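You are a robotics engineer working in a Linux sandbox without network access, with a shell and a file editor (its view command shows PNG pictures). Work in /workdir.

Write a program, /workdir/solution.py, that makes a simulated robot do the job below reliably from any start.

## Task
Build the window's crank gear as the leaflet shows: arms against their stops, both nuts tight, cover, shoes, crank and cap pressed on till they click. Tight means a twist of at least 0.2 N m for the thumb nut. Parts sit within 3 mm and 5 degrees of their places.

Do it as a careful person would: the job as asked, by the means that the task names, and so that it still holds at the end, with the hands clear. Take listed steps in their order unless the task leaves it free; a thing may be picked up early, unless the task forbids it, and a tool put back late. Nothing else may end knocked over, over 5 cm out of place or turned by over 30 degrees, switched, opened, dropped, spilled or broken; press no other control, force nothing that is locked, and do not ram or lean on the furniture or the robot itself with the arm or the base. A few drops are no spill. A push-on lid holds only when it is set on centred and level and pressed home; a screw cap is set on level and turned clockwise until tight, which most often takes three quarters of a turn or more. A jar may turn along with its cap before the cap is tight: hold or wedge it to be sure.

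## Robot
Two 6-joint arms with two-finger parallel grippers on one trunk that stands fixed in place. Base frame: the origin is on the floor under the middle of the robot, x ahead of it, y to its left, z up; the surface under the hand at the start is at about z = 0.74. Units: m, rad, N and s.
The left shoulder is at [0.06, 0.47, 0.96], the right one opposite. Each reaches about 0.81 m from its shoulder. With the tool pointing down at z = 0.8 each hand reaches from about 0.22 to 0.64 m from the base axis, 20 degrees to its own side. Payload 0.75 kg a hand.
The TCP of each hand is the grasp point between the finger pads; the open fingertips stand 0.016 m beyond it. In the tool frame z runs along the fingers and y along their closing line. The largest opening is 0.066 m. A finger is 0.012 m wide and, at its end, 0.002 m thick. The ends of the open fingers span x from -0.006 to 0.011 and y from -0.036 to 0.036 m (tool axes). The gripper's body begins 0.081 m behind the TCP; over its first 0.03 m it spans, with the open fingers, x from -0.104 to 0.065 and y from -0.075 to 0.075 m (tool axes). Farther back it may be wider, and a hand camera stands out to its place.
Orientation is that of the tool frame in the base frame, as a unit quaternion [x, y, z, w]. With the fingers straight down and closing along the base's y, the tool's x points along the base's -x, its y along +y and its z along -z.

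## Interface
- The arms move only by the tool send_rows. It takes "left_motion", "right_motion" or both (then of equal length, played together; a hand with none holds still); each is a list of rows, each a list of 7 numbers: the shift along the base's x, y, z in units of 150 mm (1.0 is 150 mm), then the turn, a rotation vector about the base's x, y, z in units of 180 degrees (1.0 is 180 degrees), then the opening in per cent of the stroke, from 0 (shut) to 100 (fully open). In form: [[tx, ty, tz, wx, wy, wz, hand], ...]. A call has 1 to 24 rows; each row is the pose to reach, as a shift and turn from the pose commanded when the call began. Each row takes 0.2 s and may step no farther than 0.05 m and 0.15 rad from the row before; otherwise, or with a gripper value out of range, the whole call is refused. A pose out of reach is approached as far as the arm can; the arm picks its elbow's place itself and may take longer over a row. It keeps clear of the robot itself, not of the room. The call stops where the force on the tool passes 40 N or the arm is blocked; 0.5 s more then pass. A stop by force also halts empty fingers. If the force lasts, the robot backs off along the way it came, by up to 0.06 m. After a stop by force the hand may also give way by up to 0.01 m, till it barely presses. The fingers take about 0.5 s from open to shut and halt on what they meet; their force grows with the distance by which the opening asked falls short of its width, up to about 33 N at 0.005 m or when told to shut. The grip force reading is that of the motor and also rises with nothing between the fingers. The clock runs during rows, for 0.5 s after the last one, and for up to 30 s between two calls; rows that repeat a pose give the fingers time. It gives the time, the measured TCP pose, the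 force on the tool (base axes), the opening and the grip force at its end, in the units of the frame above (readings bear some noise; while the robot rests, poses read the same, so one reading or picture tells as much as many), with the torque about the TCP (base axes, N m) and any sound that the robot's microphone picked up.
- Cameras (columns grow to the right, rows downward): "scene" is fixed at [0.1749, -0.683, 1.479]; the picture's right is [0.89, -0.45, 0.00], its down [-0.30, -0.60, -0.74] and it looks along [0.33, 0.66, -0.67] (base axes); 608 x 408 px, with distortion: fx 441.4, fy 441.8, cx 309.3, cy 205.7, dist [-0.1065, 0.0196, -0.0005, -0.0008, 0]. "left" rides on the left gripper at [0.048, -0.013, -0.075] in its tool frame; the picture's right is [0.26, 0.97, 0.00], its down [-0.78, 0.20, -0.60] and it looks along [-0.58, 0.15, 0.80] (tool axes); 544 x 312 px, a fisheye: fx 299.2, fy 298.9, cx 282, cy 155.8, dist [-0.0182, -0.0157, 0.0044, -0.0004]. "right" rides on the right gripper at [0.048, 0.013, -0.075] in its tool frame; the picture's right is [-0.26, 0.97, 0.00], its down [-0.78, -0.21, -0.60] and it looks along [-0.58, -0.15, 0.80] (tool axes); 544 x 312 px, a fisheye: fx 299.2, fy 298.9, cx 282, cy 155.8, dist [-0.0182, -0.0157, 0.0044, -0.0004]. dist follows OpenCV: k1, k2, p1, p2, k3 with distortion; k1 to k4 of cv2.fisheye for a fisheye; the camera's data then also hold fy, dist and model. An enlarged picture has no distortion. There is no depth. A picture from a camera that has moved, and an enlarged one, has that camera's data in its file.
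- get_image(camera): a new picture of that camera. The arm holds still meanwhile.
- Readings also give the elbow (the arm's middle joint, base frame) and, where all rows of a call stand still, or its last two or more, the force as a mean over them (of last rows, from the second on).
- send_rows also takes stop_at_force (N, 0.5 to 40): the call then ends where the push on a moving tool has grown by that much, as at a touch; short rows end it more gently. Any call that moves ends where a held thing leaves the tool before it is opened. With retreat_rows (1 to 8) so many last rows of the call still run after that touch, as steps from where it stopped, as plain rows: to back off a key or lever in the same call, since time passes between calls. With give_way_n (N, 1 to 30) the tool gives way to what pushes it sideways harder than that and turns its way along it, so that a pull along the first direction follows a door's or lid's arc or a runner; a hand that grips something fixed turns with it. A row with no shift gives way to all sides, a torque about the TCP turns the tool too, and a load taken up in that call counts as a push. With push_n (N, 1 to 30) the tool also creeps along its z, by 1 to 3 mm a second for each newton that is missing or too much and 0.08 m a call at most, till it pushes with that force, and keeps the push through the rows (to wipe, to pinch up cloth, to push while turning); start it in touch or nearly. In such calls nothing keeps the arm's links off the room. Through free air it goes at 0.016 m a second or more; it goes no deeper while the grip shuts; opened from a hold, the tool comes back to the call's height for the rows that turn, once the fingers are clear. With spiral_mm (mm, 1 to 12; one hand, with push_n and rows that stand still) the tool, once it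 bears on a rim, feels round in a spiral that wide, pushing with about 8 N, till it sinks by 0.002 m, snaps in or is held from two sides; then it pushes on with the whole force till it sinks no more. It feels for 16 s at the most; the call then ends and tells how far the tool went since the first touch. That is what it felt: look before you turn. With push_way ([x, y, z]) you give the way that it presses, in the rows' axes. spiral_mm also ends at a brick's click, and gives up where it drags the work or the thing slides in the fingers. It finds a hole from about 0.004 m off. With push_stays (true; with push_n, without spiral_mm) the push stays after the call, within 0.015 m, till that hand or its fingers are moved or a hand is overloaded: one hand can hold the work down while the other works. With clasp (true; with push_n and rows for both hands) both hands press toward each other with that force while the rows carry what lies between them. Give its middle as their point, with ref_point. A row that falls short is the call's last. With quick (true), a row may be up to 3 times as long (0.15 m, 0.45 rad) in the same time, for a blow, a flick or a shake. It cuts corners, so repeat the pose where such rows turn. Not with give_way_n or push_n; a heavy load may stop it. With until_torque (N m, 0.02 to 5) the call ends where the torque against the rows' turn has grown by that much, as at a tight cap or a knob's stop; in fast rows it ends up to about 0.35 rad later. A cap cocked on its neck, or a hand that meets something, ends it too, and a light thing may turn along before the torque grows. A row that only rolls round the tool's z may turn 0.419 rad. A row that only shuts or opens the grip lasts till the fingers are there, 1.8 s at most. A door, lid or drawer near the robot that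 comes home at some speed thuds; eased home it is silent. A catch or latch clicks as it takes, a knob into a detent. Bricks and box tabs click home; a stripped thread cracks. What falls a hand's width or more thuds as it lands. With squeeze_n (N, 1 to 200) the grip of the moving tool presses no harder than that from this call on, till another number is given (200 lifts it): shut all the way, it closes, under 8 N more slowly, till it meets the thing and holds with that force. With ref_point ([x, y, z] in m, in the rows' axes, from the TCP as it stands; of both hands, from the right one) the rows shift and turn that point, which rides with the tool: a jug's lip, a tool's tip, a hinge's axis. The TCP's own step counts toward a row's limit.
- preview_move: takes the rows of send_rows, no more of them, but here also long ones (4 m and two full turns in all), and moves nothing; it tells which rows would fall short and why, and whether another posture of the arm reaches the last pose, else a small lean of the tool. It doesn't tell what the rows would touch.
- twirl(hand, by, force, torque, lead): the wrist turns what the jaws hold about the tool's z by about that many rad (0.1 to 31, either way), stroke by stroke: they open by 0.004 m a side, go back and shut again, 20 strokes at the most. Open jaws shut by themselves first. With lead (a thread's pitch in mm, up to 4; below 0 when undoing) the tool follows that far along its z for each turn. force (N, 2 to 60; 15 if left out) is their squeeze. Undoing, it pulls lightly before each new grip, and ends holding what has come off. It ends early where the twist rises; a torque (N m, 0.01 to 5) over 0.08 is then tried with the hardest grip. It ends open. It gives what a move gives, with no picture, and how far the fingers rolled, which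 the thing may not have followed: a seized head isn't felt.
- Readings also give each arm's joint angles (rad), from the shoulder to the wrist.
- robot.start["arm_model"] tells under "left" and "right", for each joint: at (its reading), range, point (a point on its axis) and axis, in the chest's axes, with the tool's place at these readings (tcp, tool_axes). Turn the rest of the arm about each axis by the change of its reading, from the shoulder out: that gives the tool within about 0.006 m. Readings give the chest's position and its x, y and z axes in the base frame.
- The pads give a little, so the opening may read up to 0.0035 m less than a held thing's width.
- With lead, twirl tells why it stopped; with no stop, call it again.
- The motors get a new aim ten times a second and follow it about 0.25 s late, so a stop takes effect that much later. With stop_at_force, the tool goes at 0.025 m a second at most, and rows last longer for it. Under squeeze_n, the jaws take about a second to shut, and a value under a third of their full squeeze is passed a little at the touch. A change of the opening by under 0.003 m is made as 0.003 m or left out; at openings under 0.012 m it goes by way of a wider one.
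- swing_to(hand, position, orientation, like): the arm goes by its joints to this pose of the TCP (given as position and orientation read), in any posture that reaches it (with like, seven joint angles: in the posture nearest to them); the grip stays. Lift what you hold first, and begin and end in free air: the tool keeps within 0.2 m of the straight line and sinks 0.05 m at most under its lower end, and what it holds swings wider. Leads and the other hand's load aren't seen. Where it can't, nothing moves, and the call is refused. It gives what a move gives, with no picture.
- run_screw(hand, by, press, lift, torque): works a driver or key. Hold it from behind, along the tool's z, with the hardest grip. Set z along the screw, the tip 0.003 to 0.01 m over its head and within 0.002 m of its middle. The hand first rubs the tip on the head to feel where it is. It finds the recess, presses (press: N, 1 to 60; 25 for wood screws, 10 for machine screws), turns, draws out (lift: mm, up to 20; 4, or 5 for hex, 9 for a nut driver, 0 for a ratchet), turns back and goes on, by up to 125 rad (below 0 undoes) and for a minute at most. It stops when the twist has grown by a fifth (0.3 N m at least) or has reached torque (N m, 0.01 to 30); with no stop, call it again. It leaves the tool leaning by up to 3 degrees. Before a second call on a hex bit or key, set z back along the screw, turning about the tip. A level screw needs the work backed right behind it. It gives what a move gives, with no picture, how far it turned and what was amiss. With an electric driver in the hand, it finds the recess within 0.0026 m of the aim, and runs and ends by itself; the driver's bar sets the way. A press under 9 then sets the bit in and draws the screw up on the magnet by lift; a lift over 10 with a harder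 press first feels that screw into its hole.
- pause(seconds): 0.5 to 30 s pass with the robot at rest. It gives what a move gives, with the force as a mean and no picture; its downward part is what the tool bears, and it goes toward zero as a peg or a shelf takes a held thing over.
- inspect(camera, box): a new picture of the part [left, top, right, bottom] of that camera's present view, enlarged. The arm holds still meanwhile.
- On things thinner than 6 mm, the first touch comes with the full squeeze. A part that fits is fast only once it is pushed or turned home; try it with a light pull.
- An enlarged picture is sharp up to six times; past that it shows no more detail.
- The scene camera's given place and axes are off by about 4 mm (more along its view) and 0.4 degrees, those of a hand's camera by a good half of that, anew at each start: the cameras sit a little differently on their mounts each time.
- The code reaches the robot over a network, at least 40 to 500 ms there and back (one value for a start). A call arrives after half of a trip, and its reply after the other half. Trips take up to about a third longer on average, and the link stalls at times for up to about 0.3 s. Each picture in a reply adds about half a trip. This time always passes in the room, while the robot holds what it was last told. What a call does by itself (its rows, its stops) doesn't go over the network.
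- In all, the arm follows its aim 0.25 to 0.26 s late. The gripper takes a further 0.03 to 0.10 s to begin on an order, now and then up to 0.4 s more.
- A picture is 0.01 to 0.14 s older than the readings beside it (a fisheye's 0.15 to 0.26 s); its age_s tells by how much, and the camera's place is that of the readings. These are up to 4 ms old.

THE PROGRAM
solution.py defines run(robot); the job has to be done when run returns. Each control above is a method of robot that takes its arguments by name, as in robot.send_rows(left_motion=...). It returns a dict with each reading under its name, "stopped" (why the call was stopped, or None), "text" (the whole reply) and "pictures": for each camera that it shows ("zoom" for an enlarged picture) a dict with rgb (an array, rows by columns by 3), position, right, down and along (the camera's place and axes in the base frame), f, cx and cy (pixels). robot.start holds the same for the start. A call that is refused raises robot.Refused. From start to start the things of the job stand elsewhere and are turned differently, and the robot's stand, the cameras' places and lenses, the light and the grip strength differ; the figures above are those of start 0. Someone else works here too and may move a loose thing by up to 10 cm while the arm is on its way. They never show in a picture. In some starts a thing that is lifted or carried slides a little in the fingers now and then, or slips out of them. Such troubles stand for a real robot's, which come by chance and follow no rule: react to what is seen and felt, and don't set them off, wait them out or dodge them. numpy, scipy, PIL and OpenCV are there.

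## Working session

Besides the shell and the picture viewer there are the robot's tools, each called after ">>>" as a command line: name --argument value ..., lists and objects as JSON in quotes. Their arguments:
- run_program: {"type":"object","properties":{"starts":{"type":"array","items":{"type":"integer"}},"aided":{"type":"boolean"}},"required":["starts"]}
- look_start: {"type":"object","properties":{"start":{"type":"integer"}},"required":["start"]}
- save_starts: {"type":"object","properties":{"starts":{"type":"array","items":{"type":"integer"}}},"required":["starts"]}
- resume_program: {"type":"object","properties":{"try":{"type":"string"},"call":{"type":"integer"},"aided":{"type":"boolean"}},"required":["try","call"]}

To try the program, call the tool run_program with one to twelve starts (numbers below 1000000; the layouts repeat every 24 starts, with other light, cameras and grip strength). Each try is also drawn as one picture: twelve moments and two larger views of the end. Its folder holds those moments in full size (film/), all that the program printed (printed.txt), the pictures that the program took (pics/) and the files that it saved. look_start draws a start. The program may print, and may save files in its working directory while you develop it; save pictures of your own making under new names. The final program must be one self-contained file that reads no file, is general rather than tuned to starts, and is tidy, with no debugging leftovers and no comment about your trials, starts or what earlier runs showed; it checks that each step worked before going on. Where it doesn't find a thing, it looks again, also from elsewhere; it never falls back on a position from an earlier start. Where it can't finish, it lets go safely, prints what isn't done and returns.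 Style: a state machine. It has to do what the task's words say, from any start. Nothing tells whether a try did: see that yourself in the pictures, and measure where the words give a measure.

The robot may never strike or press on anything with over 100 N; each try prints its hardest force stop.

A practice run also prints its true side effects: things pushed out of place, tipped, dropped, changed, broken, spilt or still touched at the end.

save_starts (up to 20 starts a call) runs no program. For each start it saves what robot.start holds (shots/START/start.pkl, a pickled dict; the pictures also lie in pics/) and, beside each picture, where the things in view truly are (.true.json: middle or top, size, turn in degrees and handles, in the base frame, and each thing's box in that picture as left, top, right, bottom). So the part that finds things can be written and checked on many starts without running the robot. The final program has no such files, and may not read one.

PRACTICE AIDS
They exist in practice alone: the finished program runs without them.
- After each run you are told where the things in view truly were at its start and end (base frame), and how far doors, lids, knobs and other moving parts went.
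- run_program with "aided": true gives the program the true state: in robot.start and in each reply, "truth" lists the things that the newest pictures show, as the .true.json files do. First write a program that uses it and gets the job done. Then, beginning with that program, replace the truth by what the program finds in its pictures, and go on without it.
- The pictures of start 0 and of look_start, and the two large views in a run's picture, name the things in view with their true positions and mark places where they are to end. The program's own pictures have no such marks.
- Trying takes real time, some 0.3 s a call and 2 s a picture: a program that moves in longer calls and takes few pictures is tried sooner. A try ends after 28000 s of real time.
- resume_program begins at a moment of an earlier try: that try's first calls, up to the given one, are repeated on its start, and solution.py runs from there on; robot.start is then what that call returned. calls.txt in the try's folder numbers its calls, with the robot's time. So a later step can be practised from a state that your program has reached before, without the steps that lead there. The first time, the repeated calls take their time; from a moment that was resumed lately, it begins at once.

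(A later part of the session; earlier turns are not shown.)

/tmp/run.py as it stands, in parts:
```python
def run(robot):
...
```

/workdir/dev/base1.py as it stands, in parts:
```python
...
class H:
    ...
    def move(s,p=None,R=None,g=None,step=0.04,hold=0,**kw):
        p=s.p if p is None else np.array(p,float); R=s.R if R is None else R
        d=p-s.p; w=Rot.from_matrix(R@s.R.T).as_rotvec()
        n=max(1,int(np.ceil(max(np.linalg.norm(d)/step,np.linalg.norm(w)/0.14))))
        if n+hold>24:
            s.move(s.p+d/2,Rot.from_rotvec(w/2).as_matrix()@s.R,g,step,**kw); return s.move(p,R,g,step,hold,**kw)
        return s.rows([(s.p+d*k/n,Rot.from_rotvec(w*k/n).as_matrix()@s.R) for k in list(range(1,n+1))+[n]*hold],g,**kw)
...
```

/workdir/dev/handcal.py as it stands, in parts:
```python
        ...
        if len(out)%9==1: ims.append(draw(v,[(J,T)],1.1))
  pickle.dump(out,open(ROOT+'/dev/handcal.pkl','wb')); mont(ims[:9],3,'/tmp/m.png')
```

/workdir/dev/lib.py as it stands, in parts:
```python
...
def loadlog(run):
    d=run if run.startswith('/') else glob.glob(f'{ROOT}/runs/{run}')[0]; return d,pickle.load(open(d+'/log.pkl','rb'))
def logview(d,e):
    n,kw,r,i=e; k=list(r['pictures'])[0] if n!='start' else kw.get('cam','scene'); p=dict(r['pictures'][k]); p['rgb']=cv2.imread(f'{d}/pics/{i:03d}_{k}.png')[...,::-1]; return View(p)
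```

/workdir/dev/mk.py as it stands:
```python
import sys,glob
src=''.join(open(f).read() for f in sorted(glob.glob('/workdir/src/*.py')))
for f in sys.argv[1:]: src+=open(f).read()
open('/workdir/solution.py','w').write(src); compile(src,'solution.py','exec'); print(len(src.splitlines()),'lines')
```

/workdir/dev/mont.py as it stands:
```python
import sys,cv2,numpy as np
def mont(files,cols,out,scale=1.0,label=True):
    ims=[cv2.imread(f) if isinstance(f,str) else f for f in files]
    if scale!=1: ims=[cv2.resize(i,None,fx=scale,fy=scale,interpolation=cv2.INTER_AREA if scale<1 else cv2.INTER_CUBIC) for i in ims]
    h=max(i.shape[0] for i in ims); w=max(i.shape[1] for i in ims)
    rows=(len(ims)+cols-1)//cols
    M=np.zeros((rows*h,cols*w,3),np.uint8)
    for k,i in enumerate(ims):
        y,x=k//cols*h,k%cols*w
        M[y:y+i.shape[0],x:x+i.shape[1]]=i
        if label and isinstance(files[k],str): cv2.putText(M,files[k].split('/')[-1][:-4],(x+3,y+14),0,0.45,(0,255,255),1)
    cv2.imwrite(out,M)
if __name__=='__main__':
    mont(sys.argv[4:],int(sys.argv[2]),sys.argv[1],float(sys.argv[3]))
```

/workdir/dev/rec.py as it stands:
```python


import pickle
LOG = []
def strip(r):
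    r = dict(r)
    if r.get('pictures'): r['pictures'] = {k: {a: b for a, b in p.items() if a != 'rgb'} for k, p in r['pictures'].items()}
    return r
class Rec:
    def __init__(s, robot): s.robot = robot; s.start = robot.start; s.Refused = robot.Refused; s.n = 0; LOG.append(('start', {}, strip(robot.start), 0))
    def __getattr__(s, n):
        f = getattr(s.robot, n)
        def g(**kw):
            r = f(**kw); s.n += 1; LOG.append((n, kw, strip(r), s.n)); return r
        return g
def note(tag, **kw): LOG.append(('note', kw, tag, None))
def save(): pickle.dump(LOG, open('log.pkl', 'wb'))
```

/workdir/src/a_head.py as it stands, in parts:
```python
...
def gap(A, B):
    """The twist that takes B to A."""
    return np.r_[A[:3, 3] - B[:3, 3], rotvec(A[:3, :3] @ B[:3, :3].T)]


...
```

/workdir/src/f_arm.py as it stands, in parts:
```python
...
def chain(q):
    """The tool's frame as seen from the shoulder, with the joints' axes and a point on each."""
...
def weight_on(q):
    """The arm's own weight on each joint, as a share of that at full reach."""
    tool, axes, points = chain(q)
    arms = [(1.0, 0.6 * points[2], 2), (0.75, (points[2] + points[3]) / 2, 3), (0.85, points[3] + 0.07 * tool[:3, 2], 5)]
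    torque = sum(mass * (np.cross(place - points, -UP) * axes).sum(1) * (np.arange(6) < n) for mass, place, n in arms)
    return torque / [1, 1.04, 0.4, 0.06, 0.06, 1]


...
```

>>> run_program --starts '[0,1,2,3,4,5,6,7,8,9,10,11]'

```text
start 0: the program ran to its end; ended at 144 s after 89 calls; force stops 0; side effects: none; picture: runs/010_start0/film.png
truly, at the start (base frame, m): pivot bushing middle [0.626, 0.18, 0.749], turned 168.0 degrees; toothed window arm middle [0.328, -0.254, 0.746], turned -95.0 degrees; spacer ring middle [0.632, -0.302, 0.744], turned -59.0 degrees; pivot bushing middle [0.451, -0.109, 0.749], turned 104.0 degrees; toothed window arm middle [0.455, -0.262, 0.746], turned -77.0 degrees; spacer ring middle [0.406, -0.116, 0.744], turned -100.0 degrees; bronze foot bearing middle [0.423, 0.126, 0.746], turned 40.0 degrees; pinion spindle middle [0.632, 0.024, 0.776], turned -155.0 degrees; gear top plate middle [0.316, 0.164, 0.748], turned -114.0 degrees; spindle collar middle [0.417, 0.205, 0.747], turned -23.0 degrees; track shoe middle [0.644, -0.164, 0.746], turned -63.0 degrees; thumb nut middle [0.434, 0.022, 0.747], turned 13.0 degrees; track shoe middle [0.704, -0.32, 0.746], turned 6.0 degrees; thumb nut middle [0.475, -0.021, 0.747], turned 173.0 degrees; gear cover middle [0.323, -0.061, 0.752], turned -86.0 degrees; spare window crank middle [0.471, 0.209, 0.755], turned -103.0 degrees
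truly, at the end (base frame, m): pivot bushing middle [0.626, 0.18, 0.749], turned 168.0 degrees; toothed window arm middle [0.328, -0.254, 0.746], turned -95.0 degrees; spacer ring middle [0.632, -0.302, 0.744], turned -59.0 degrees; pivot bushing middle [0.451, -0.109, 0.749], turned 104.0 degrees; toothed window arm middle [0.455, -0.262, 0.746], turned -77.0 degrees; spacer ring middle [0.406, -0.116, 0.744], turned -100.0 degrees; bronze foot bearing middle [0.423, 0.126, 0.746], turned 40.0 degrees; pinion spindle middle [0.632, 0.024, 0.776], turned -155.0 degrees; gear top plate middle [0.316, 0.164, 0.748], turned -114.0 degrees; spindle collar middle [0.417, 0.205, 0.747], turned -23.0 degrees; track shoe middle [0.644, -0.164, 0.746], turned -63.0 degrees; thumb nut middle [0.434, 0.022, 0.747], turned 13.0 degrees; track shoe middle [0.704, -0.32, 0.746], turned 6.0 degrees; thumb nut middle [0.475, -0.021, 0.747], turned 173.0 degrees; gear cover middle [0.323, -0.061, 0.752], turned -86.0 degrees; spare window crank middle [0.471, 0.209, 0.755], turned -103.0 degrees
0

start 1: the program ran to its end; ended at 128 s after 87 calls; force stops 0; side effects: none; picture: runs/010_start1/film.png
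truly, at the start (base frame, m): pivot bushing middle [0.477, 0.291, 0.749], turned 118.0 degrees; toothed window arm middle [0.316, -0.133, 0.746], turned 91.0 degrees; spacer ring middle [0.493, -0.177, 0.744], turned 129.0 degrees; pivot bushing middle [0.404, 0.203, 0.749], turned -125.0 degrees; toothed window arm middle [0.406, -0.133, 0.746], turned -95.0 degrees; spacer ring middle [0.362, -0.244, 0.744], turned -11.0 degrees; bronze foot bearing middle [0.268, 0.089, 0.746], turned -43.0 degrees; pinion spindle middle [0.632, 0.358, 0.776], turned -4.0 degrees; gear top plate middle [0.313, 0.271, 0.748], turned -85.0 degrees; spindle collar middle [0.628, 0.076, 0.747], turned 141.0 degrees; track shoe middle [0.468, -0.124, 0.746], turned 8.0 degrees; thumb nut middle [0.424, 0.062, 0.747], turned 138.0 degrees; track shoe middle [0.614, -0.21, 0.746], turned -53.0 degrees; thumb nut middle [0.454, 0.128, 0.747], turned 3.0 degrees; gear cover middle [0.357, 0.045, 0.752], turned -89.0 degrees; spare window crank middle [0.402, 0.325, 0.75], turned -104.0 degrees
truly, at the end (base frame, m): pivot bushing middle [0.477, 0.291, 0.749], turned 118.0 degrees; toothed window arm middle [0.316, -0.133, 0.746], turned 91.0 degrees; spacer ring middle [0.493, -0.177, 0.744], turned 129.0 degrees; pivot bushing middle [0.404, 0.203, 0.749], turned -125.0 degrees; toothed window arm middle [0.406, -0.133, 0.746], turned -95.0 degrees; spacer ring middle [0.362, -0.244, 0.744], turned -11.0 degrees; bronze foot bearing middle [0.268, 0.089, 0.746], turned -43.0 degrees; pinion spindle middle [0.632, 0.358, 0.776], turned -4.0 degrees; gear top plate middle [0.313, 0.271, 0.748], turned -85.0 degrees; spindle collar middle [0.628, 0.076, 0.747], turned 141.0 degrees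; track shoe middle [0.468, -0.124, 0.746], turned 8.0 degrees; thumb nut middle [0.424, 0.062, 0.747], turned 138.0 degrees; track shoe middle [0.614, -0.21, 0.746], turned -53.0 degrees; thumb nut middle [0.454, 0.128, 0.747], turned 3.0 degrees; gear cover middle [0.357, 0.045, 0.752], turned -89.0 degrees; spare window crank middle [0.402, 0.325, 0.75], turned -104.0 degrees
1

start 2: the program ran to its end; ended at 143 s after 88 calls; force stops 0; side effects: none; picture: runs/010_start2/film.png
truly, at the start (base frame, m): pivot bushing middle [0.516, 0.252, 0.749], turned -15.0 degrees; toothed window arm middle [0.324, -0.281, 0.746], turned -93.0 degrees; spacer ring middle [0.699, -0.353, 0.744], turned -105.0 degrees; pivot bushing middle [0.418, -0.046, 0.749], turned 79.0 degrees; toothed window arm middle [0.414, -0.211, 0.746], turned -81.0 degrees; spacer ring middle [0.55, -0.291, 0.744], turned -8.0 degrees; bronze foot bearing middle [0.27, -0.07, 0.746], turned 52.0 degrees; pinion spindle middle [0.57, 0.15, 0.776], turned 177.0 degrees; gear top plate middle [0.321, 0.179, 0.748], turned -96.0 degrees; spindle collar middle [0.488, 0.164, 0.747], turned 6.0 degrees; track shoe middle [0.606, -0.207, 0.746], turned 58.0 degrees; thumb nut middle [0.423, 0.002, 0.747], turned -122.0 degrees; track shoe middle [0.702, -0.274, 0.746], turned 49.0 degrees; thumb nut middle [0.428, -0.093, 0.747], turned -40.0 degrees; gear cover middle [0.328, -0.049, 0.752], turned -90.0 degrees; spare window crank middle [0.431, 0.232, 0.75], turned -89.0 degrees
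truly, at the end (base frame, m): pivot bushing middle [0.516, 0.252, 0.749], turned -15.0 degrees; toothed window arm middle [0.324, -0.281, 0.746], turned -93.0 degrees; spacer ring middle [0.699, -0.353, 0.744], turned -105.0 degrees; pivot bushing middle [0.418, -0.046, 0.749], turned 79.0 degrees; toothed window arm middle [0.414, -0.211, 0.746], turned -81.0 degrees; spacer ring middle [0.55, -0.291, 0.744], turned -8.0 degrees; bronze foot bearing middle [0.27, -0.07, 0.746], turned 52.0 degrees; pinion spindle middle [0.57, 0.15, 0.776], turned 177.0 degrees; gear top plate middle [0.321, 0.179, 0.748], turned -96.0 degrees; spindle collar middle [0.488, 0.164, 0.747], turned 6.0 degrees; track shoe middle [0.606, -0.207, 0.746], turned 58.0 degrees; thumb nut middle [0.423, 0.002, 0.747], turned -122.0 degrees; track shoe middle [0.702, -0.274, 0.746], turned 49.0 degrees; thumb nut middle [0.428, -0.093, 0.747], turned -40.0 degrees; gear cover middle [0.328, -0.049, 0.752], turned -90.0 degrees; spare window crank middle [0.431, 0.232, 0.75], turned -89.0 degrees
2

start 3: the program ran to its end; ended at 158 s after 89 calls; force stops 0; side effects: none; picture: runs/010_start3/film.png
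truly, at the start (base frame, m): pivot bushing middle [0.617, 0.155, 0.749], turned 74.0 degrees; toothed window arm middle [0.305, -0.221, 0.746], turned -89.0 degrees; spacer ring middle [0.608, -0.215, 0.744], turned 150.0 degrees; pivot bushing middle [0.439, -0.047, 0.749], turned 120.0 degrees; toothed window arm middle [0.441, -0.217, 0.746], turned -63.0 degrees; spacer ring middle [0.602, -0.337, 0.744], turned -22.0 degrees; bronze foot bearing middle [0.459, -0.106, 0.746], turned 157.0 degrees; pinion spindle middle [0.642, 0.105, 0.776], turned 120.0 degrees; gear top plate middle [0.367, 0.111, 0.748], turned 1.0 degrees; spindle collar middle [0.477, 0.178, 0.747], turned 60.0 degrees; track shoe middle [0.565, -0.29, 0.746], turned 121.0 degrees; thumb nut middle [0.408, 0.011, 0.747], turned -24.0 degrees; track shoe middle [0.649, -0.337, 0.746], turned 80.0 degrees; thumb nut middle [0.403, -0.108, 0.747], turned -79.0 degrees; gear cover middle [0.326, -0.032, 0.752], turned -89.0 degrees; spare window crank middle [0.432, 0.239, 0.75], turned 19.0 degrees
truly, at the end (base frame, m): pivot bushing middle [0.617, 0.155, 0.749], turned 74.0 degrees; toothed window arm middle [0.305, -0.221, 0.746], turned -89.0 degrees; spacer ring middle [0.608, -0.215, 0.744], turned 150.0 degrees; pivot bushing middle [0.439, -0.047, 0.749], turned 120.0 degrees; toothed window arm middle [0.441, -0.217, 0.746], turned -63.0 degrees; spacer ring middle [0.602, -0.337, 0.744], turned -22.0 degrees; bronze foot bearing middle [0.459, -0.106, 0.746], turned 157.0 degrees; pinion spindle middle [0.642, 0.105, 0.776], turned 120.0 degrees; gear top plate middle [0.367, 0.111, 0.748], turned 1.0 degrees; spindle collar middle [0.477, 0.178, 0.747], turned 60.0 degrees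; track shoe middle [0.565, -0.29, 0.746], turned 121.0 degrees; thumb nut middle [0.408, 0.011, 0.747], turned -24.0 degrees; track shoe middle [0.649, -0.337, 0.746], turned 80.0 degrees; thumb nut middle [0.403, -0.108, 0.747], turned -79.0 degrees; gear cover middle [0.326, -0.032, 0.752], turned -89.0 degrees; spare window crank middle [0.432, 0.239, 0.75], turned 19.0 degrees
3

start 4: the program ran to its end; ended at 134 s after 91 calls; force stops 0; side effects: none; picture: runs/010_start4/film.png
truly, at the start (base frame, m): pivot bushing middle [0.388, -0.007, 0.749], turned -136.0 degrees; toothed window arm middle [0.323, -0.287, 0.746], turned -86.0 degrees; spacer ring middle [0.678, -0.279, 0.744], turned 118.0 degrees; pivot bushing middle [0.433, 0.002, 0.749], turned 16.0 degrees; toothed window arm middle [0.436, -0.286, 0.746], turned -93.0 degrees; spacer ring middle [0.266, -0.114, 0.744], turned -93.0 degrees; bronze foot bearing middle [0.394, -0.137, 0.746], turned 120.0 degrees; pinion spindle middle [0.458, 0.195, 0.776], turned 43.0 degrees; gear top plate middle [0.36, 0.177, 0.748], turned -90.0 degrees; spindle collar middle [0.436, -0.134, 0.747], turned -57.0 degrees; track shoe middle [0.564, -0.278, 0.746], turned -117.0 degrees; thumb nut middle [0.421, -0.069, 0.747], turned 4.0 degrees; track shoe middle [0.686, -0.35, 0.746], turned -63.0 degrees; thumb nut middle [0.478, -0.081, 0.747], turned -46.0 degrees; gear cover middle [0.328, -0.099, 0.752], turned -90.0 degrees; spare window crank middle [0.422, 0.118, 0.755], turned -86.0 degrees
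truly, at the end (base frame, m): pivot bushing middle [0.388, -0.007, 0.749], turned -136.0 degrees; toothed window arm middle [0.323, -0.287, 0.746], turned -86.0 degrees; spacer ring middle [0.678, -0.279, 0.744], turned 118.0 degrees; pivot bushing middle [0.433, 0.002, 0.749], turned 16.0 degrees; toothed window arm middle [0.436, -0.286, 0.746], turned -93.0 degrees; spacer ring middle [0.266, -0.114, 0.744], turned -93.0 degrees; bronze foot bearing middle [0.394, -0.137, 0.746], turned 120.0 degrees; pinion spindle middle [0.458, 0.195, 0.776], turned 43.0 degrees; gear top plate middle [0.36, 0.177, 0.748], turned -90.0 degrees; spindle collar middle [0.436, -0.134, 0.747], turned -57.0 degrees; track shoe middle [0.564, -0.278, 0.746], turned -117.0 degrees; thumb nut middle [0.421, -0.069, 0.747], turned 4.0 degrees; track shoe middle [0.686, -0.35, 0.746], turned -63.0 degrees; thumb nut middle [0.478, -0.081, 0.747], turned -46.0 degrees; gear cover middle [0.328, -0.099, 0.752], turned -90.0 degrees; spare window crank middle [0.422, 0.118, 0.755], turned -86.0 degrees
4

start 5: the program ran to its end; ended at 128 s after 84 calls; force stops 0; side effects: none; picture: runs/010_start5/film.png
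truly, at the start (base frame, m): pivot bushing middle [0.493, 0.277, 0.749], turned -70.0 degrees; toothed window arm middle [0.364, -0.164, 0.746], turned -78.0 degrees; spacer ring middle [0.465, -0.054, 0.744], turned 41.0 degrees; pivot bushing middle [0.63, 0.254, 0.749], turned 17.0 degrees; toothed window arm middle [0.455, -0.168, 0.746], turned -95.0 degrees; spacer ring middle [0.649, -0.192, 0.744], turned -177.0 degrees; bronze foot bearing middle [0.501, 0.127, 0.746], turned 169.0 degrees; pinion spindle middle [0.662, 0.041, 0.776], turned -174.0 degrees; gear top plate middle [0.378, 0.251, 0.748], turned -92.0 degrees; spindle collar middle [0.458, 0.079, 0.747], turned 130.0 degrees; track shoe middle [0.668, -0.109, 0.746], turned 91.0 degrees; thumb nut middle [0.499, 0.172, 0.747], turned -26.0 degrees; track shoe middle [0.585, -0.189, 0.746], turned 170.0 degrees; thumb nut middle [0.508, 0.006, 0.747], turned 2.0 degrees; gear cover middle [0.378, 0.039, 0.752], turned -88.0 degrees; spare window crank middle [0.421, 0.398, 0.75], turned 3.0 degrees
truly, at the end (base frame, m): pivot bushing middle [0.493, 0.277, 0.749], turned -70.0 degrees; toothed window arm middle [0.364, -0.164, 0.746], turned -78.0 degrees; spacer ring middle [0.465, -0.054, 0.744], turned 41.0 degrees; pivot bushing middle [0.63, 0.254, 0.749], turned 17.0 degrees; toothed window arm middle [0.455, -0.168, 0.746], turned -95.0 degrees; spacer ring middle [0.649, -0.192, 0.744], turned -177.0 degrees; bronze foot bearing middle [0.501, 0.127, 0.746], turned 169.0 degrees; pinion spindle middle [0.662, 0.041, 0.776], turned -174.0 degrees; gear top plate middle [0.378, 0.251, 0.748], turned -92.0 degrees; spindle collar middle [0.458, 0.079, 0.747], turned 130.0 degrees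; track shoe middle [0.668, -0.109, 0.746], turned 91.0 degrees; thumb nut middle [0.499, 0.172, 0.747], turned -26.0 degrees; track shoe middle [0.585, -0.189, 0.746], turned 170.0 degrees; thumb nut middle [0.508, 0.006, 0.747], turned 2.0 degrees; gear cover middle [0.378, 0.039, 0.752], turned -88.0 degrees; spare window crank middle [0.421, 0.398, 0.75], turned 3.0 degrees
5

start 6: the program ran to its end; ended at 131 s after 87 calls; force stops 0; side effects: none; picture: runs/010_start6/film.png
truly, at the start (base frame, m): pivot bushing middle [0.395, 0.131, 0.749], turned 63.0 degrees; toothed window arm middle [0.267, -0.185, 0.746], turned -79.0 degrees; spacer ring middle [0.696, -0.248, 0.744], turned 13.0 degrees; pivot bushing middle [0.334, 0.185, 0.749], turned -96.0 degrees; toothed window arm middle [0.391, -0.138, 0.746], turned -79.0 degrees; spacer ring middle [0.513, -0.19, 0.744], turned -112.0 degrees; bronze foot bearing middle [0.582, -0.093, 0.746], turned 70.0 degrees; pinion spindle middle [0.453, 0.295, 0.776], turned 58.0 degrees; gear top plate middle [0.264, 0.193, 0.748], turned -93.0 degrees; spindle collar middle [0.434, 0.217, 0.747], turned 150.0 degrees; track shoe middle [0.587, -0.171, 0.746], turned 14.0 degrees; thumb nut middle [0.365, 0.046, 0.747], turned -103.0 degrees; track shoe middle [0.412, -0.273, 0.746], turned 149.0 degrees; thumb nut middle [0.414, -0.009, 0.747], turned -48.0 degrees; gear cover middle [0.296, 0.0, 0.752], turned -89.0 degrees; spare window crank middle [0.367, 0.265, 0.75], turned -56.0 degrees
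truly, at the end (base frame, m): pivot bushing middle [0.395, 0.131, 0.749], turned 63.0 degrees; toothed window arm middle [0.267, -0.185, 0.746], turned -79.0 degrees; spacer ring middle [0.696, -0.248, 0.744], turned 13.0 degrees; pivot bushing middle [0.334, 0.185, 0.749], turned -96.0 degrees; toothed window arm middle [0.391, -0.138, 0.746], turned -79.0 degrees; spacer ring middle [0.513, -0.19, 0.744], turned -112.0 degrees; bronze foot bearing middle [0.582, -0.093, 0.746], turned 70.0 degrees; pinion spindle middle [0.453, 0.295, 0.776], turned 58.0 degrees; gear top plate middle [0.264, 0.193, 0.748], turned -93.0 degrees; spindle collar middle [0.434, 0.217, 0.747], turned 150.0 degrees; track shoe middle [0.587, -0.171, 0.746], turned 14.0 degrees; thumb nut middle [0.365, 0.046, 0.747], turned -103.0 degrees; track shoe middle [0.412, -0.273, 0.746], turned 149.0 degrees; thumb nut middle [0.414, -0.009, 0.747], turned -48.0 degrees; gear cover middle [0.296, 0.0, 0.752], turned -89.0 degrees; spare window crank middle [0.367, 0.265, 0.75], turned -56.0 degrees
6

start 7: the program ran to its end; ended at 155 s after 88 calls; force stops 0; side effects: none; picture: runs/010_start7/film.png
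truly, at the start (base frame, m): pivot bushing middle [0.389, 0.245, 0.749], turned -11.0 degrees; toothed window arm middle [0.313, -0.169, 0.746], turned -77.0 degrees; spacer ring middle [0.632, 0.033, 0.744], turned -107.0 degrees; pivot bushing middle [0.626, 0.12, 0.749], turned 52.0 degrees; toothed window arm middle [0.466, -0.142, 0.746], turned -51.0 degrees; spacer ring middle [0.637, -0.082, 0.744], turned -9.0 degrees; bronze foot bearing middle [0.36, 0.113, 0.746], turned 23.0 degrees; pinion spindle middle [0.634, 0.355, 0.776], turned 72.0 degrees; gear top plate middle [0.321, 0.264, 0.748], turned -87.0 degrees; spindle collar middle [0.441, 0.12, 0.747], turned 74.0 degrees; track shoe middle [0.577, -0.124, 0.746], turned 131.0 degrees; thumb nut middle [0.43, 0.066, 0.747], turned -87.0 degrees; track shoe middle [0.691, -0.208, 0.746], turned -49.0 degrees; thumb nut middle [0.419, 0.0, 0.747], turned 64.0 degrees; gear cover middle [0.301, 0.058, 0.752], turned -87.0 degrees; spare window crank middle [0.53, 0.247, 0.75], turned 2.0 degrees
truly, at the end (base frame, m): pivot bushing middle [0.389, 0.245, 0.749], turned -11.0 degrees; toothed window arm middle [0.313, -0.169, 0.746], turned -77.0 degrees; spacer ring middle [0.632, 0.033, 0.744], turned -107.0 degrees; pivot bushing middle [0.626, 0.12, 0.749], turned 52.0 degrees; toothed window arm middle [0.466, -0.142, 0.746], turned -51.0 degrees; spacer ring middle [0.637, -0.082, 0.744], turned -9.0 degrees; bronze foot bearing middle [0.36, 0.113, 0.746], turned 23.0 degrees; pinion spindle middle [0.634, 0.355, 0.776], turned 72.0 degrees; gear top plate middle [0.321, 0.264, 0.748], turned -87.0 degrees; spindle collar middle [0.441, 0.12, 0.747], turned 74.0 degrees; track shoe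 middle [0.577, -0.124, 0.746], turned 131.0 degrees; thumb nut middle [0.43, 0.066, 0.747], turned -87.0 degrees; track shoe middle [0.691, -0.208, 0.746], turned -49.0 degrees; thumb nut middle [0.419, 0.0, 0.747], turned 64.0 degrees; gear cover middle [0.301, 0.058, 0.752], turned -87.0 degrees; spare window crank middle [0.53, 0.247, 0.75], turned 2.0 degrees
7

start 8: the program ran to its end; ended at 127 s after 92 calls; force stops 0; side effects: none; picture: runs/010_start8/film.png
truly, at the start (base frame, m): pivot bushing middle [0.402, 0.17, 0.749], turned -51.0 degrees; toothed window arm middle [0.308, -0.14, 0.746], turned -95.0 degrees; spacer ring middle [0.604, -0.132, 0.744], turned -104.0 degrees; pivot bushing middle [0.614, 0.131, 0.749], turned -130.0 degrees; toothed window arm middle [0.408, -0.12, 0.746], turned -93.0 degrees; spacer ring middle [0.476, -0.129, 0.744], turned -36.0 degrees; bronze foot bearing middle [0.535, -0.141, 0.746], turned 79.0 degrees; pinion spindle middle [0.511, 0.292, 0.776], turned -69.0 degrees; gear top plate middle [0.312, 0.279, 0.748], turned -95.0 degrees; spindle collar middle [0.403, 0.043, 0.747], turned 64.0 degrees; track shoe middle [0.656, -0.234, 0.746], turned -22.0 degrees; thumb nut middle [0.464, 0.068, 0.747], turned -168.0 degrees; track shoe middle [0.504, -0.2, 0.746], turned -138.0 degrees; thumb nut middle [0.425, -0.013, 0.747], turned 13.0 degrees; gear cover middle [0.305, 0.054, 0.752], turned -95.0 degrees; spare window crank middle [0.426, 0.261, 0.75], turned 79.0 degrees
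truly, at the end (base frame, m): pivot bushing middle [0.402, 0.17, 0.749], turned -51.0 degrees; toothed window arm middle [0.308, -0.14, 0.746], turned -95.0 degrees; spacer ring middle [0.604, -0.132, 0.744], turned -104.0 degrees; pivot bushing middle [0.614, 0.131, 0.749], turned -130.0 degrees; toothed window arm middle [0.408, -0.12, 0.746], turned -93.0 degrees; spacer ring middle [0.476, -0.129, 0.744], turned -36.0 degrees; bronze foot bearing middle [0.535, -0.141, 0.746], turned 79.0 degrees; pinion spindle middle [0.511, 0.292, 0.776], turned -69.0 degrees; gear top plate middle [0.312, 0.279, 0.748], turned -95.0 degrees; spindle collar middle [0.403, 0.043, 0.747], turned 64.0 degrees; track shoe middle [0.656, -0.234, 0.746], turned -22.0 degrees; thumb nut middle [0.464, 0.068, 0.747], turned -168.0 degrees; track shoe middle [0.504, -0.2, 0.746], turned -138.0 degrees; thumb nut middle [0.425, -0.013, 0.747], turned 13.0 degrees; gear cover middle [0.305, 0.054, 0.752], turned -95.0 degrees; spare window crank middle [0.426, 0.261, 0.75], turned 79.0 degrees
8

start 9: the program ran to its end; ended at 124 s after 88 calls; force stops 0; side effects: none; picture: runs/010_start9/film.png
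truly, at the start (base frame, m): pivot bushing middle [0.651, 0.098, 0.749], turned 5.0 degrees; toothed window arm middle [0.328, -0.171, 0.746], turned -91.0 degrees; spacer ring middle [0.423, -0.171, 0.744], turned -63.0 degrees; pivot bushing middle [0.422, 0.216, 0.749], turned 61.0 degrees; toothed window arm middle [0.417, -0.054, 0.746], turned -91.0 degrees; spacer ring middle [0.27, 0.005, 0.744], turned 89.0 degrees; bronze foot bearing middle [0.265, -0.213, 0.746], turned -160.0 degrees; pinion spindle middle [0.622, 0.209, 0.776], turned 83.0 degrees; gear top plate middle [0.328, 0.265, 0.748], turned -104.0 degrees; spindle collar middle [0.522, 0.351, 0.747], turned 179.0 degrees; track shoe middle [0.639, -0.08, 0.746], turned -42.0 degrees; thumb nut middle [0.386, 0.132, 0.747], turned 83.0 degrees; track shoe middle [0.588, -0.17, 0.746], turned 171.0 degrees; thumb nut middle [0.433, 0.133, 0.747], turned -80.0 degrees; gear cover middle [0.328, 0.051, 0.752], turned -90.0 degrees; spare window crank middle [0.461, 0.276, 0.75], turned -153.0 degrees
truly, at the end (base frame, m): pivot bushing middle [0.651, 0.098, 0.749], turned 5.0 degrees; toothed window arm middle [0.328, -0.171, 0.746], turned -91.0 degrees; spacer ring middle [0.423, -0.171, 0.744], turned -63.0 degrees; pivot bushing middle [0.422, 0.216, 0.749], turned 61.0 degrees; toothed window arm middle [0.417, -0.054, 0.746], turned -91.0 degrees; spacer ring middle [0.27, 0.005, 0.744], turned 89.0 degrees; bronze foot bearing middle [0.265, -0.213, 0.746], turned -160.0 degrees; pinion spindle middle [0.622, 0.209, 0.776], turned 83.0 degrees; gear top plate middle [0.328, 0.265, 0.748], turned -104.0 degrees; spindle collar middle [0.522, 0.351, 0.747], turned 179.0 degrees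; track shoe middle [0.639, -0.08, 0.746], turned -42.0 degrees; thumb nut middle [0.386, 0.132, 0.747], turned 83.0 degrees; track shoe middle [0.588, -0.17, 0.746], turned 171.0 degrees; thumb nut middle [0.433, 0.133, 0.747], turned -80.0 degrees; gear cover middle [0.328, 0.051, 0.752], turned -90.0 degrees; spare window crank middle [0.461, 0.276, 0.75], turned -153.0 degrees
9

start 10: the program ran to its end; ended at 125 s after 87 calls; force stops 0; side effects: none; picture: runs/010_start10/film.png
truly, at the start (base frame, m): pivot bushing middle [0.628, -0.14, 0.749], turned 133.0 degrees; toothed window arm middle [0.301, -0.233, 0.746], turned -91.0 degrees; spacer ring middle [0.596, -0.231, 0.744], turned 145.0 degrees; pivot bushing middle [0.271, 0.0, 0.749], turned 97.0 degrees; toothed window arm middle [0.408, -0.22, 0.746], turned -93.0 degrees; spacer ring middle [0.435, -0.337, 0.744], turned -95.0 degrees; bronze foot bearing middle [0.524, -0.273, 0.746], turned 80.0 degrees; pinion spindle middle [0.402, 0.031, 0.776], turned -138.0 degrees; gear top plate middle [0.331, 0.153, 0.748], turned -90.0 degrees; spindle collar middle [0.561, 0.152, 0.747], turned 115.0 degrees; track shoe middle [0.529, -0.231, 0.746], turned -13.0 degrees; thumb nut middle [0.453, 0.026, 0.747], turned -13.0 degrees; track shoe middle [0.671, -0.281, 0.746], turned -35.0 degrees; thumb nut middle [0.455, -0.075, 0.747], turned 174.0 degrees; gear cover middle [0.328, -0.049, 0.752], turned -90.0 degrees; spare window crank middle [0.465, 0.188, 0.755], turned -74.0 degrees
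truly, at the end (base frame, m): pivot bushing middle [0.628, -0.14, 0.749], turned 133.0 degrees; toothed window arm middle [0.301, -0.233, 0.746], turned -91.0 degrees; spacer ring middle [0.596, -0.231, 0.744], turned 145.0 degrees; pivot bushing middle [0.271, 0.0, 0.749], turned 97.0 degrees; toothed window arm middle [0.408, -0.22, 0.746], turned -93.0 degrees; spacer ring middle [0.435, -0.337, 0.744], turned -95.0 degrees; bronze foot bearing middle [0.524, -0.273, 0.746], turned 80.0 degrees; pinion spindle middle [0.402, 0.031, 0.776], turned -138.0 degrees; gear top plate middle [0.331, 0.153, 0.748], turned -90.0 degrees; spindle collar middle [0.561, 0.152, 0.747], turned 115.0 degrees; track shoe middle [0.529, -0.231, 0.746], turned -13.0 degrees; thumb nut middle [0.453, 0.026, 0.747], turned -13.0 degrees; track shoe middle [0.671, -0.281, 0.746], turned -35.0 degrees; thumb nut middle [0.455, -0.075, 0.747], turned 174.0 degrees; gear cover middle [0.328, -0.049, 0.752], turned -90.0 degrees; spare window crank middle [0.465, 0.188, 0.755], turned -74.0 degrees
10

start 11: the program crashed; ended at 4 s after 2 calls; force stops 0; side effects: none; picture: runs/010_start11/film.png
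truly, at the start (base frame, m): pivot bushing middle [0.64, 0.141, 0.749], turned -109.0 degrees; toothed window arm middle [0.311, -0.137, 0.746], turned -76.0 degrees; spacer ring middle [0.587, -0.13, 0.744], turned -86.0 degrees; pivot bushing middle [0.702, 0.341, 0.749], turned -127.0 degrees; toothed window arm middle [0.404, -0.146, 0.746], turned -92.0 degrees; spacer ring middle [0.634, -0.088, 0.744], turned -171.0 degrees; bronze foot bearing middle [0.5, -0.182, 0.746], turned 40.0 degrees; pinion spindle middle [0.595, 0.244, 0.776], turned 64.0 degrees; gear top plate middle [0.339, 0.305, 0.748], turned 104.0 degrees; spindle collar middle [0.626, 0.062, 0.747], turned -135.0 degrees; track shoe middle [0.516, -0.13, 0.746], turned -83.0 degrees; thumb nut middle [0.434, 0.159, 0.747], turned -161.0 degrees; track shoe middle [0.438, -0.248, 0.746], turned 89.0 degrees; thumb nut middle [0.419, 0.007, 0.747], turned -33.0 degrees; gear cover middle [0.322, 0.048, 0.752], turned -91.0 degrees; spare window crank middle [0.457, 0.315, 0.75], turned 88.0 degrees
truly, at the end (base frame, m): pivot bushing middle [0.64, 0.141, 0.749], turned -109.0 degrees; toothed window arm middle [0.311, -0.137, 0.746], turned -76.0 degrees; spacer ring middle [0.587, -0.13, 0.744], turned -86.0 degrees; pivot bushing middle [0.702, 0.341, 0.749], turned -127.0 degrees; toothed window arm middle [0.404, -0.146, 0.746], turned -92.0 degrees; spacer ring middle [0.634, -0.088, 0.744], turned -171.0 degrees; bronze foot bearing middle [0.5, -0.182, 0.746], turned 40.0 degrees; pinion spindle middle [0.595, 0.244, 0.776], turned 64.0 degrees; gear top plate middle [0.339, 0.305, 0.748], turned 104.0 degrees; spindle collar middle [0.626, 0.062, 0.747], turned -135.0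 degrees; track shoe middle [0.516, -0.13, 0.746], turned -83.0 degrees; thumb nut middle [0.434, 0.159, 0.747], turned -161.0 degrees; track shoe middle [0.438, -0.248, 0.746], turned 89.0 degrees; thumb nut middle [0.419, 0.007, 0.747], turned -33.0 degrees; gear cover middle [0.322, 0.048, 0.752], turned -91.0 degrees; spare window crank middle [0.457, 0.315, 0.75], turned 88.0 degrees
11
Traceback (most recent call last):
  File "solution.py", line 663, in run
    for a in A.values(): a.swing(park(a))
                         ~~~~~~~^^^^^^^^^
  File "solution.py", line 581, in swing
    self.read(self.robot.swing_to(hand=self.side, position=tool[:3, 3].tolist(),
              ~~~~~~~~~~~~~~~~~~~^^^^^^^^^^^^^^^^^^^^^^^^^^^^^^^^^^^^^^^^^^^^^^^
  File "solution.py", line 651, in g
    r = f(**kw); s.n += 1; LOG.append((n, kw, strip(r), s.n)); return r
Refused: it found no way there; nothing moved
```

```bash
cd /workdir/dev
cat > /tmp/a.py <<'E'
import sys; sys.path.insert(0,'/workdir/dev')
from lib import *
np.set_printoptions(precision=1)
rows=[];E=[]
for s in range(11):
    d,L=loadlog(f'010_start{s}'); N=[e[1] for e in L if e[0]=='note']
    for a,b in zip(N[::2],N[1::2]):
        rows.append((b['aim']-b['q'],b['q']-a['q'],weight_on(b['q']),b['q'])); E.append(gap(chain(b['q'])[0],chain(b['goal'])[0]))
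    if s==0: print([ (e[0],e[2].get('clock')) for e in L[:4]],[k for k in L[1][2]])
E=np.array(E); print(len(E),E.mean(0)*1e3,E.std(0)*1e3)
C,M,W,Q=(np.array(x) for x in zip(*rows))
for j in (1,2,4):
    k=np.abs(M[:,j])>.004; s=np.sign(M[k,j]); A=np.c_[W[k,j],s,s*np.abs(W[k,j])]; x=np.linalg.lstsq(A,C[k,j],rcond=None)[0]; print(j,k.sum(),(s>0).sum(),x*1e3,(C[k,j]-A@x).std()*1e3,W[k,j].min(),W[k,j].max())
import matplotlib; matplotlib.use('Agg'); import matplotlib.pyplot as plt
f,ax=plt.subplots(1,3,figsize=(13,4))
for a,j in zip(ax,(1,2,4)): a.scatter(W[:,j],C[:,j]*1e3,c=np.clip(M[:,j],-.01,.01),cmap='coolwarm',s=8)
plt.savefig('/tmp/m.png',dpi=80)
E
python /tmp/a.py 2>&1 | tail -12
cat > /tmp/b.py <<'E'
import sys; sys.path.insert(0,'/workdir/dev')
from lib import *
ims=[]
for s in (0,4,5,7,9,10):
    d,L=loadlog(f'010_start{s}'); e=[e for e in L if e[0]=='get_image'][0]; ims.append(logview(d,e).rgb[...,::-1]); print(s,sum(e[0]=='inspect' for e in L))
mont(ims,3,'/tmp/m2.png',.8)
E
python /tmp/b.py
```

```text
[('start', 0.0), ('swing_to', 3.4), ('swing_to', 7.0), ('get_image', None)] ['stopped', 'text', 'clock', 'left_position', 'left_orientation', 'left_contact_force', 'left_wrist_torque', 'left_gripper_width', 'left_finger_force', 'left_joint angles', 'left_elbow', 'right_position', 'right_orientation', 'right_contact_force', 'right_wrist_torque', 'right_gripper_width', 'right_finger_force', 'right_joint angles', 'right_elbow', 'chest position', 'chest axes', 'pictures']
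198 [-0.2  0.  -1.2  0.1  0.6  0.4] [0.9 0.9 2.7 4.5 4.6 4. ]
1 173 155 [-27.1   5.7   8.5] 6.05532104531043 0.3353428734412912 1.0177024234015077
2 190 189 [-15.    6.3   4.7] 8.063185229329417 0.7734436936604534 1.009008743772195
4 198 0 [-1.1  1.9  1.1] 5.822418199546859 0.07503261965635158 0.6442421109349171
Traceback (most recent call last):
  File "/tmp/a.py", line 14, in <module>
    import matplotlib; matplotlib.use('Agg'); import matplotlib.pyplot as plt
    ^^^^^^^^^^^^^^^^^
ModuleNotFoundError: No module named 'matplotlib'[ WARN:0@0.161] global loadsave.cpp:275 findDecoder imread_('/workdir/runs/010_start0/pics/003_scene.png'): can't open/read file: check file path/integrity
Traceback (most recent call last):
  File "/tmp/b.py", line 5, in <module>
    d,L=loadlog(f'010_start{s}'); e=[e for e in L if e[0]=='get_image'][0]; ims.append(logview(d,e).rgb[...,::-1]); print(s,sum(e[0]=='inspect' for e in L))
                                                                                       ~~~~~~~^^^^^
  File "/workdir/dev/lib.py", line 21, in logview
    n,kw,r,i=e; k=list(r['pictures'])[0] if n!='start' else kw.get('cam','scene'); p=dict(r['pictures'][k]); p['rgb']=cv2.imread(f'{d}/pics/{i:03d}_{k}.png')[...,::-1]; return View(p)
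                                                                                                                      ~~~~~~~~~~~~~~~~~~~~~~~~~~~~~~~~~~~~~~~^^^^^^^^^^
TypeError: 'NoneType' object is not subscriptable
```

View /tmp/m2.png

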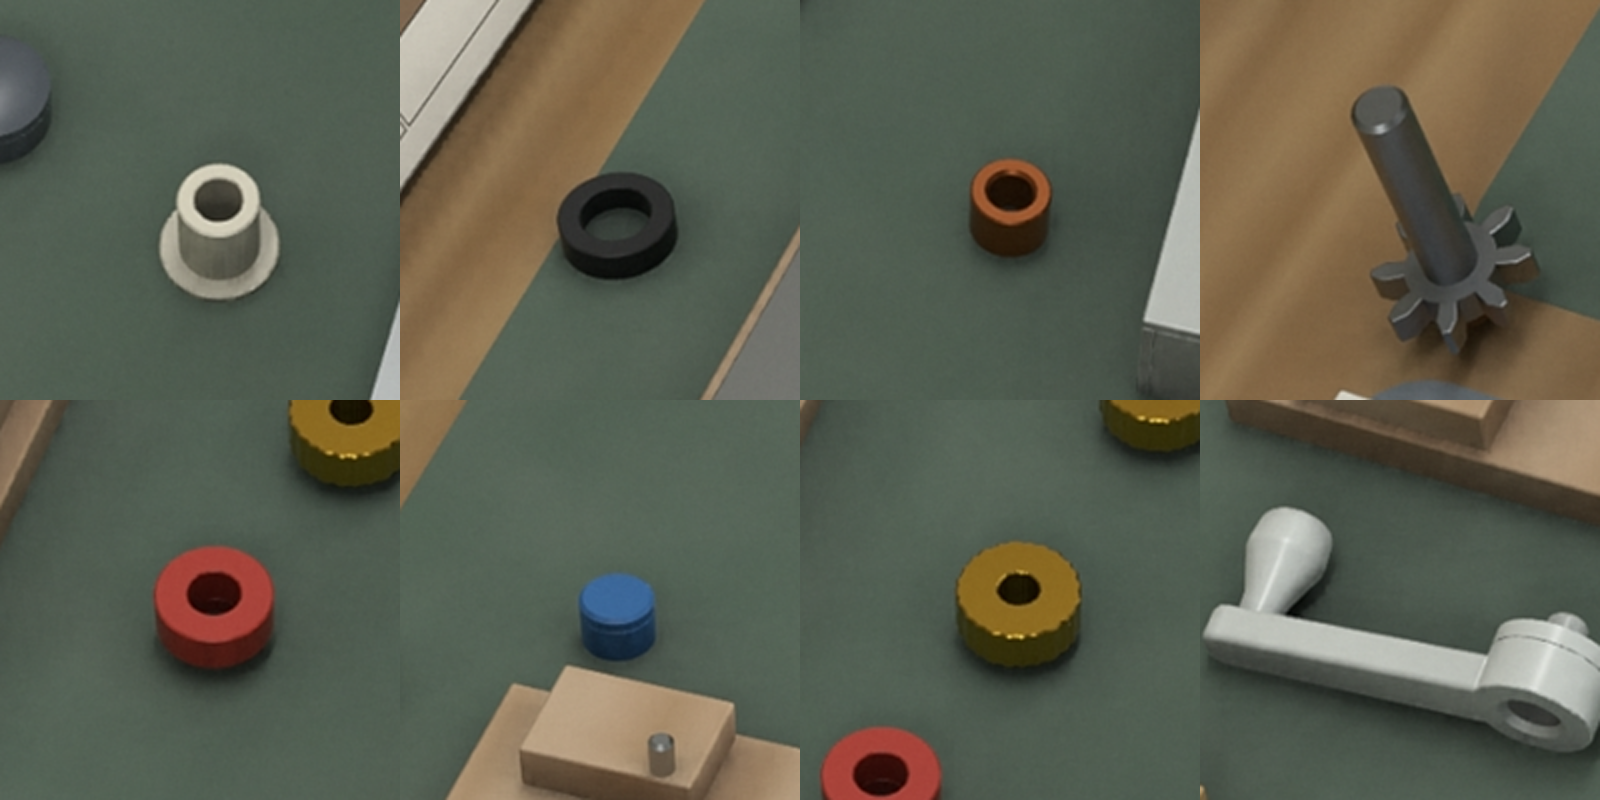

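```bash
cd /workdir/dev && ls ../runs/010_start0/pics/*.png | xargs -n1 basename | tr '\n' ' '; head -5 ../runs/010_start0/calls.txt | cut -c1-150; python - <<'E'
from lib import *
d,L=loadlog('010_start0'); print([(e[3],e[0]) for e in L if e[0] in('inspect','get_image')][:14])
np.set_printoptions(precision=1)
N=[e[1] for e in L if e[0]=='note']
for a,b in zip(N[::2],N[1::2]): print(weight_on(b['q'])[[1,2,4]]*100,'move',(b['q']-a['q'])*1e3,'lead',(b['aim']-b['q'])*1e3,'err',(b['q']-b['goal'])*1e3)
E
```

```text
000_left.png 000_right.png 000_scene.png 004_scene.png 005_zoom.png 006_zoom.png 007_zoom.png 008_zoom.png 009_zoom.png 010_zoom.png 011_zoom.png 012_zoom.png 013_zoom.png 014_zoom.png 015_zoom.png 016_zoom.png 017_zoom.png 024_left.png 029_left.png 034_left.png 039_left.png 044_left.png 049_left.png 053_left.png 056_left.png 060_left.png 069_right.png 074_right.png 080_right.png 085_right.png 091_right.png 096_right.png 099_right.png 103_right.png 106_right.png 1 3.4 s swing_to
2 7.0 s swing_to
3 7.3 s get_image
4 7.7 s inspect
5 8.0 s inspect
[(3, 'get_image'), (4, 'inspect'), (5, 'inspect'), (6, 'inspect'), (7, 'inspect'), (8, 'inspect'), (9, 'inspect'), (10, 'inspect'), (11, 'inspect'), (12, 'inspect'), (13, 'inspect'), (14, 'inspect'), (15, 'inspect'), (16, 'inspect')]
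[94.6 95.9 26.8] move [  5.3  22.   45.3  -1.9 -39.1   4. ] lead [  5.6 -13.8  -5.8  -1.3  -9.1   3. ] err [-0.6 13.9  4.7 -1.8  8.   2. ]
[91.1 92.8 41.4] move [  0.9  19.   16.7  13.8 -22.1 -14. ] lead [ -2.2  -7.2 -11.1   3.2  -4.  -10. ] err [ 1.7 -1.3  7.2  2.9  0.9  0.4]
[99.6 98.  40.4] move [  0.3   6.8  57.9  -6.9 -51.1  15. ] lead [  4.2 -14.  -19.7  -2.9   6.3   1.2] err [ 0.6  3.7 12.8 -0.7 -9.6  2.5]
[98.  97.6 38.9] move [  1.    4.4  40.6  -8.  -38.8  10. ] lead [ 3.8 -7.9 -9.2  0.1 -1.4  2.8] err [ 1.1 -3.3 -1.8 -3.2  1.5  5. ]
[92.  93.7 55.7] move [ -0.5  14.6  31.1  -0.1 -47.8 -12. ] lead [ -3.9 -10.7  -1.4  -4.   -7.1  -0.4] err [ -0.9   2.1   5.7   1.9  -4.5 -10. ]
[52.4 80.5  8.9] move [  5.1  26.8  35.   -2.8 -56.3  14. ] lead [ 6.8 -4.8 -1.6 -1.2 -3.   5.6] err [-1.9  4.9  4.6 -0.8 -0.7  0.1]
[89.1 92.6  9.2] move [ -2.3  21.6  31.7  -1.1 -46.6   0. ] lead [ -3.5 -11.2  -1.3  -3.8  -1.   -6.4] err [-1.   7.6 -0.9 -0.1 -2.4  1.5]
[73.1 87.3  8.6] move [  2.2  21.   30.    1.  -53.4   4. ] lead [ 3.7 -8.3 -2.2  0.7 -0.7  0.5] err [ 2.   3.   4.7 -0.1 -6.7  3.4]
[96.5 96.  26.7] move [ -0.3  12.3  89.4 -10.1 -84.1  12. ] lead [ -2.5 -31.5 -24.6  -2.4   8.3   2.1] err [  0.6  13.6  23.   -4.  -16.    1.7]
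[82.9 93.7 29.5] move [ -0.2  10.   33.4  -6.1 -49.5 -10. ] lead [-6.4 -9.4 -4.  -0.2 -1.2 -7. ] err [ 1.4 -0.5  3.  -3.2 -5.  -3. ]
[82.1 86.8 40. ] move [  2.5  30.9   3.   23.1 -31.  -17. ] lead [  3.  -11.5   3.1  13.6 -10.4 -15. ] err [ 1.3  4.2 -4.8 -1.3  3.3  4.2]
[89.  93.2 38.6] move [  0.1  17.   12.2  -7.  -35.5  16. ] lead [ 5.5 -8.8 -1.1 -4.3 -5.5 11.5] err [-0.1 -2.3  0.5  1.4 -1.3 -3. ]
[91.1 94.2 29.5] move [ -2.9  13.3  22.6  -4.7 -42.1  -9. ] lead [ -6.5 -10.6  -5.2  -0.5   1.5  -8.3] err [-0.7  1.2  4.3 -2.8 -7.5 -2. ]
[82.4 87.  56.6] move [ -0.9  23.3  13.1 -10.1 -50.6 -18. ] lead [-6.6 -7.1 -7.3  3.8  3.1  1.1] err [  0.9  -1.3   5.1  -7.1 -11.6 -16. ]
[40.5 78.3  9.1] move [  6.4  36.3  25.7  -3.3 -58.9   5. ] lead [ 6.4 -2.1 -3.5 -0.9  1.8 11.3] err [ 2.4  4.2  0.2  0.  -2.6 -4.9]
[76.1 88.8  9.1] move [  0.8   7.6  25.5  -3.7 -37.8  -9. ] lead [ 5.4 -4.8 -5.6 -1.  -1.4 -0.8] err [ 0.8 -4.3  1.3  0.1  1.5 -6.7]
[64.6 84.4  9.9] move [ -0.4  18.7  32.7   3.9 -51.5   4. ] lead [ 9.1 -6.4 -4.5  0.3  4.4  7.4] err [-2.9  1.5  6.5  3.  -9.1  2.7]
[94.9 93.9 13.7] move [ -0.4   0.6  48.5  -0.1 -40.4   0. ] lead [ -4.8 -48.1  15.1  -1.5 -15.7  -9.4] err [ -0.3  10.5 -18.9   0.8  15.8   2. ]
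```

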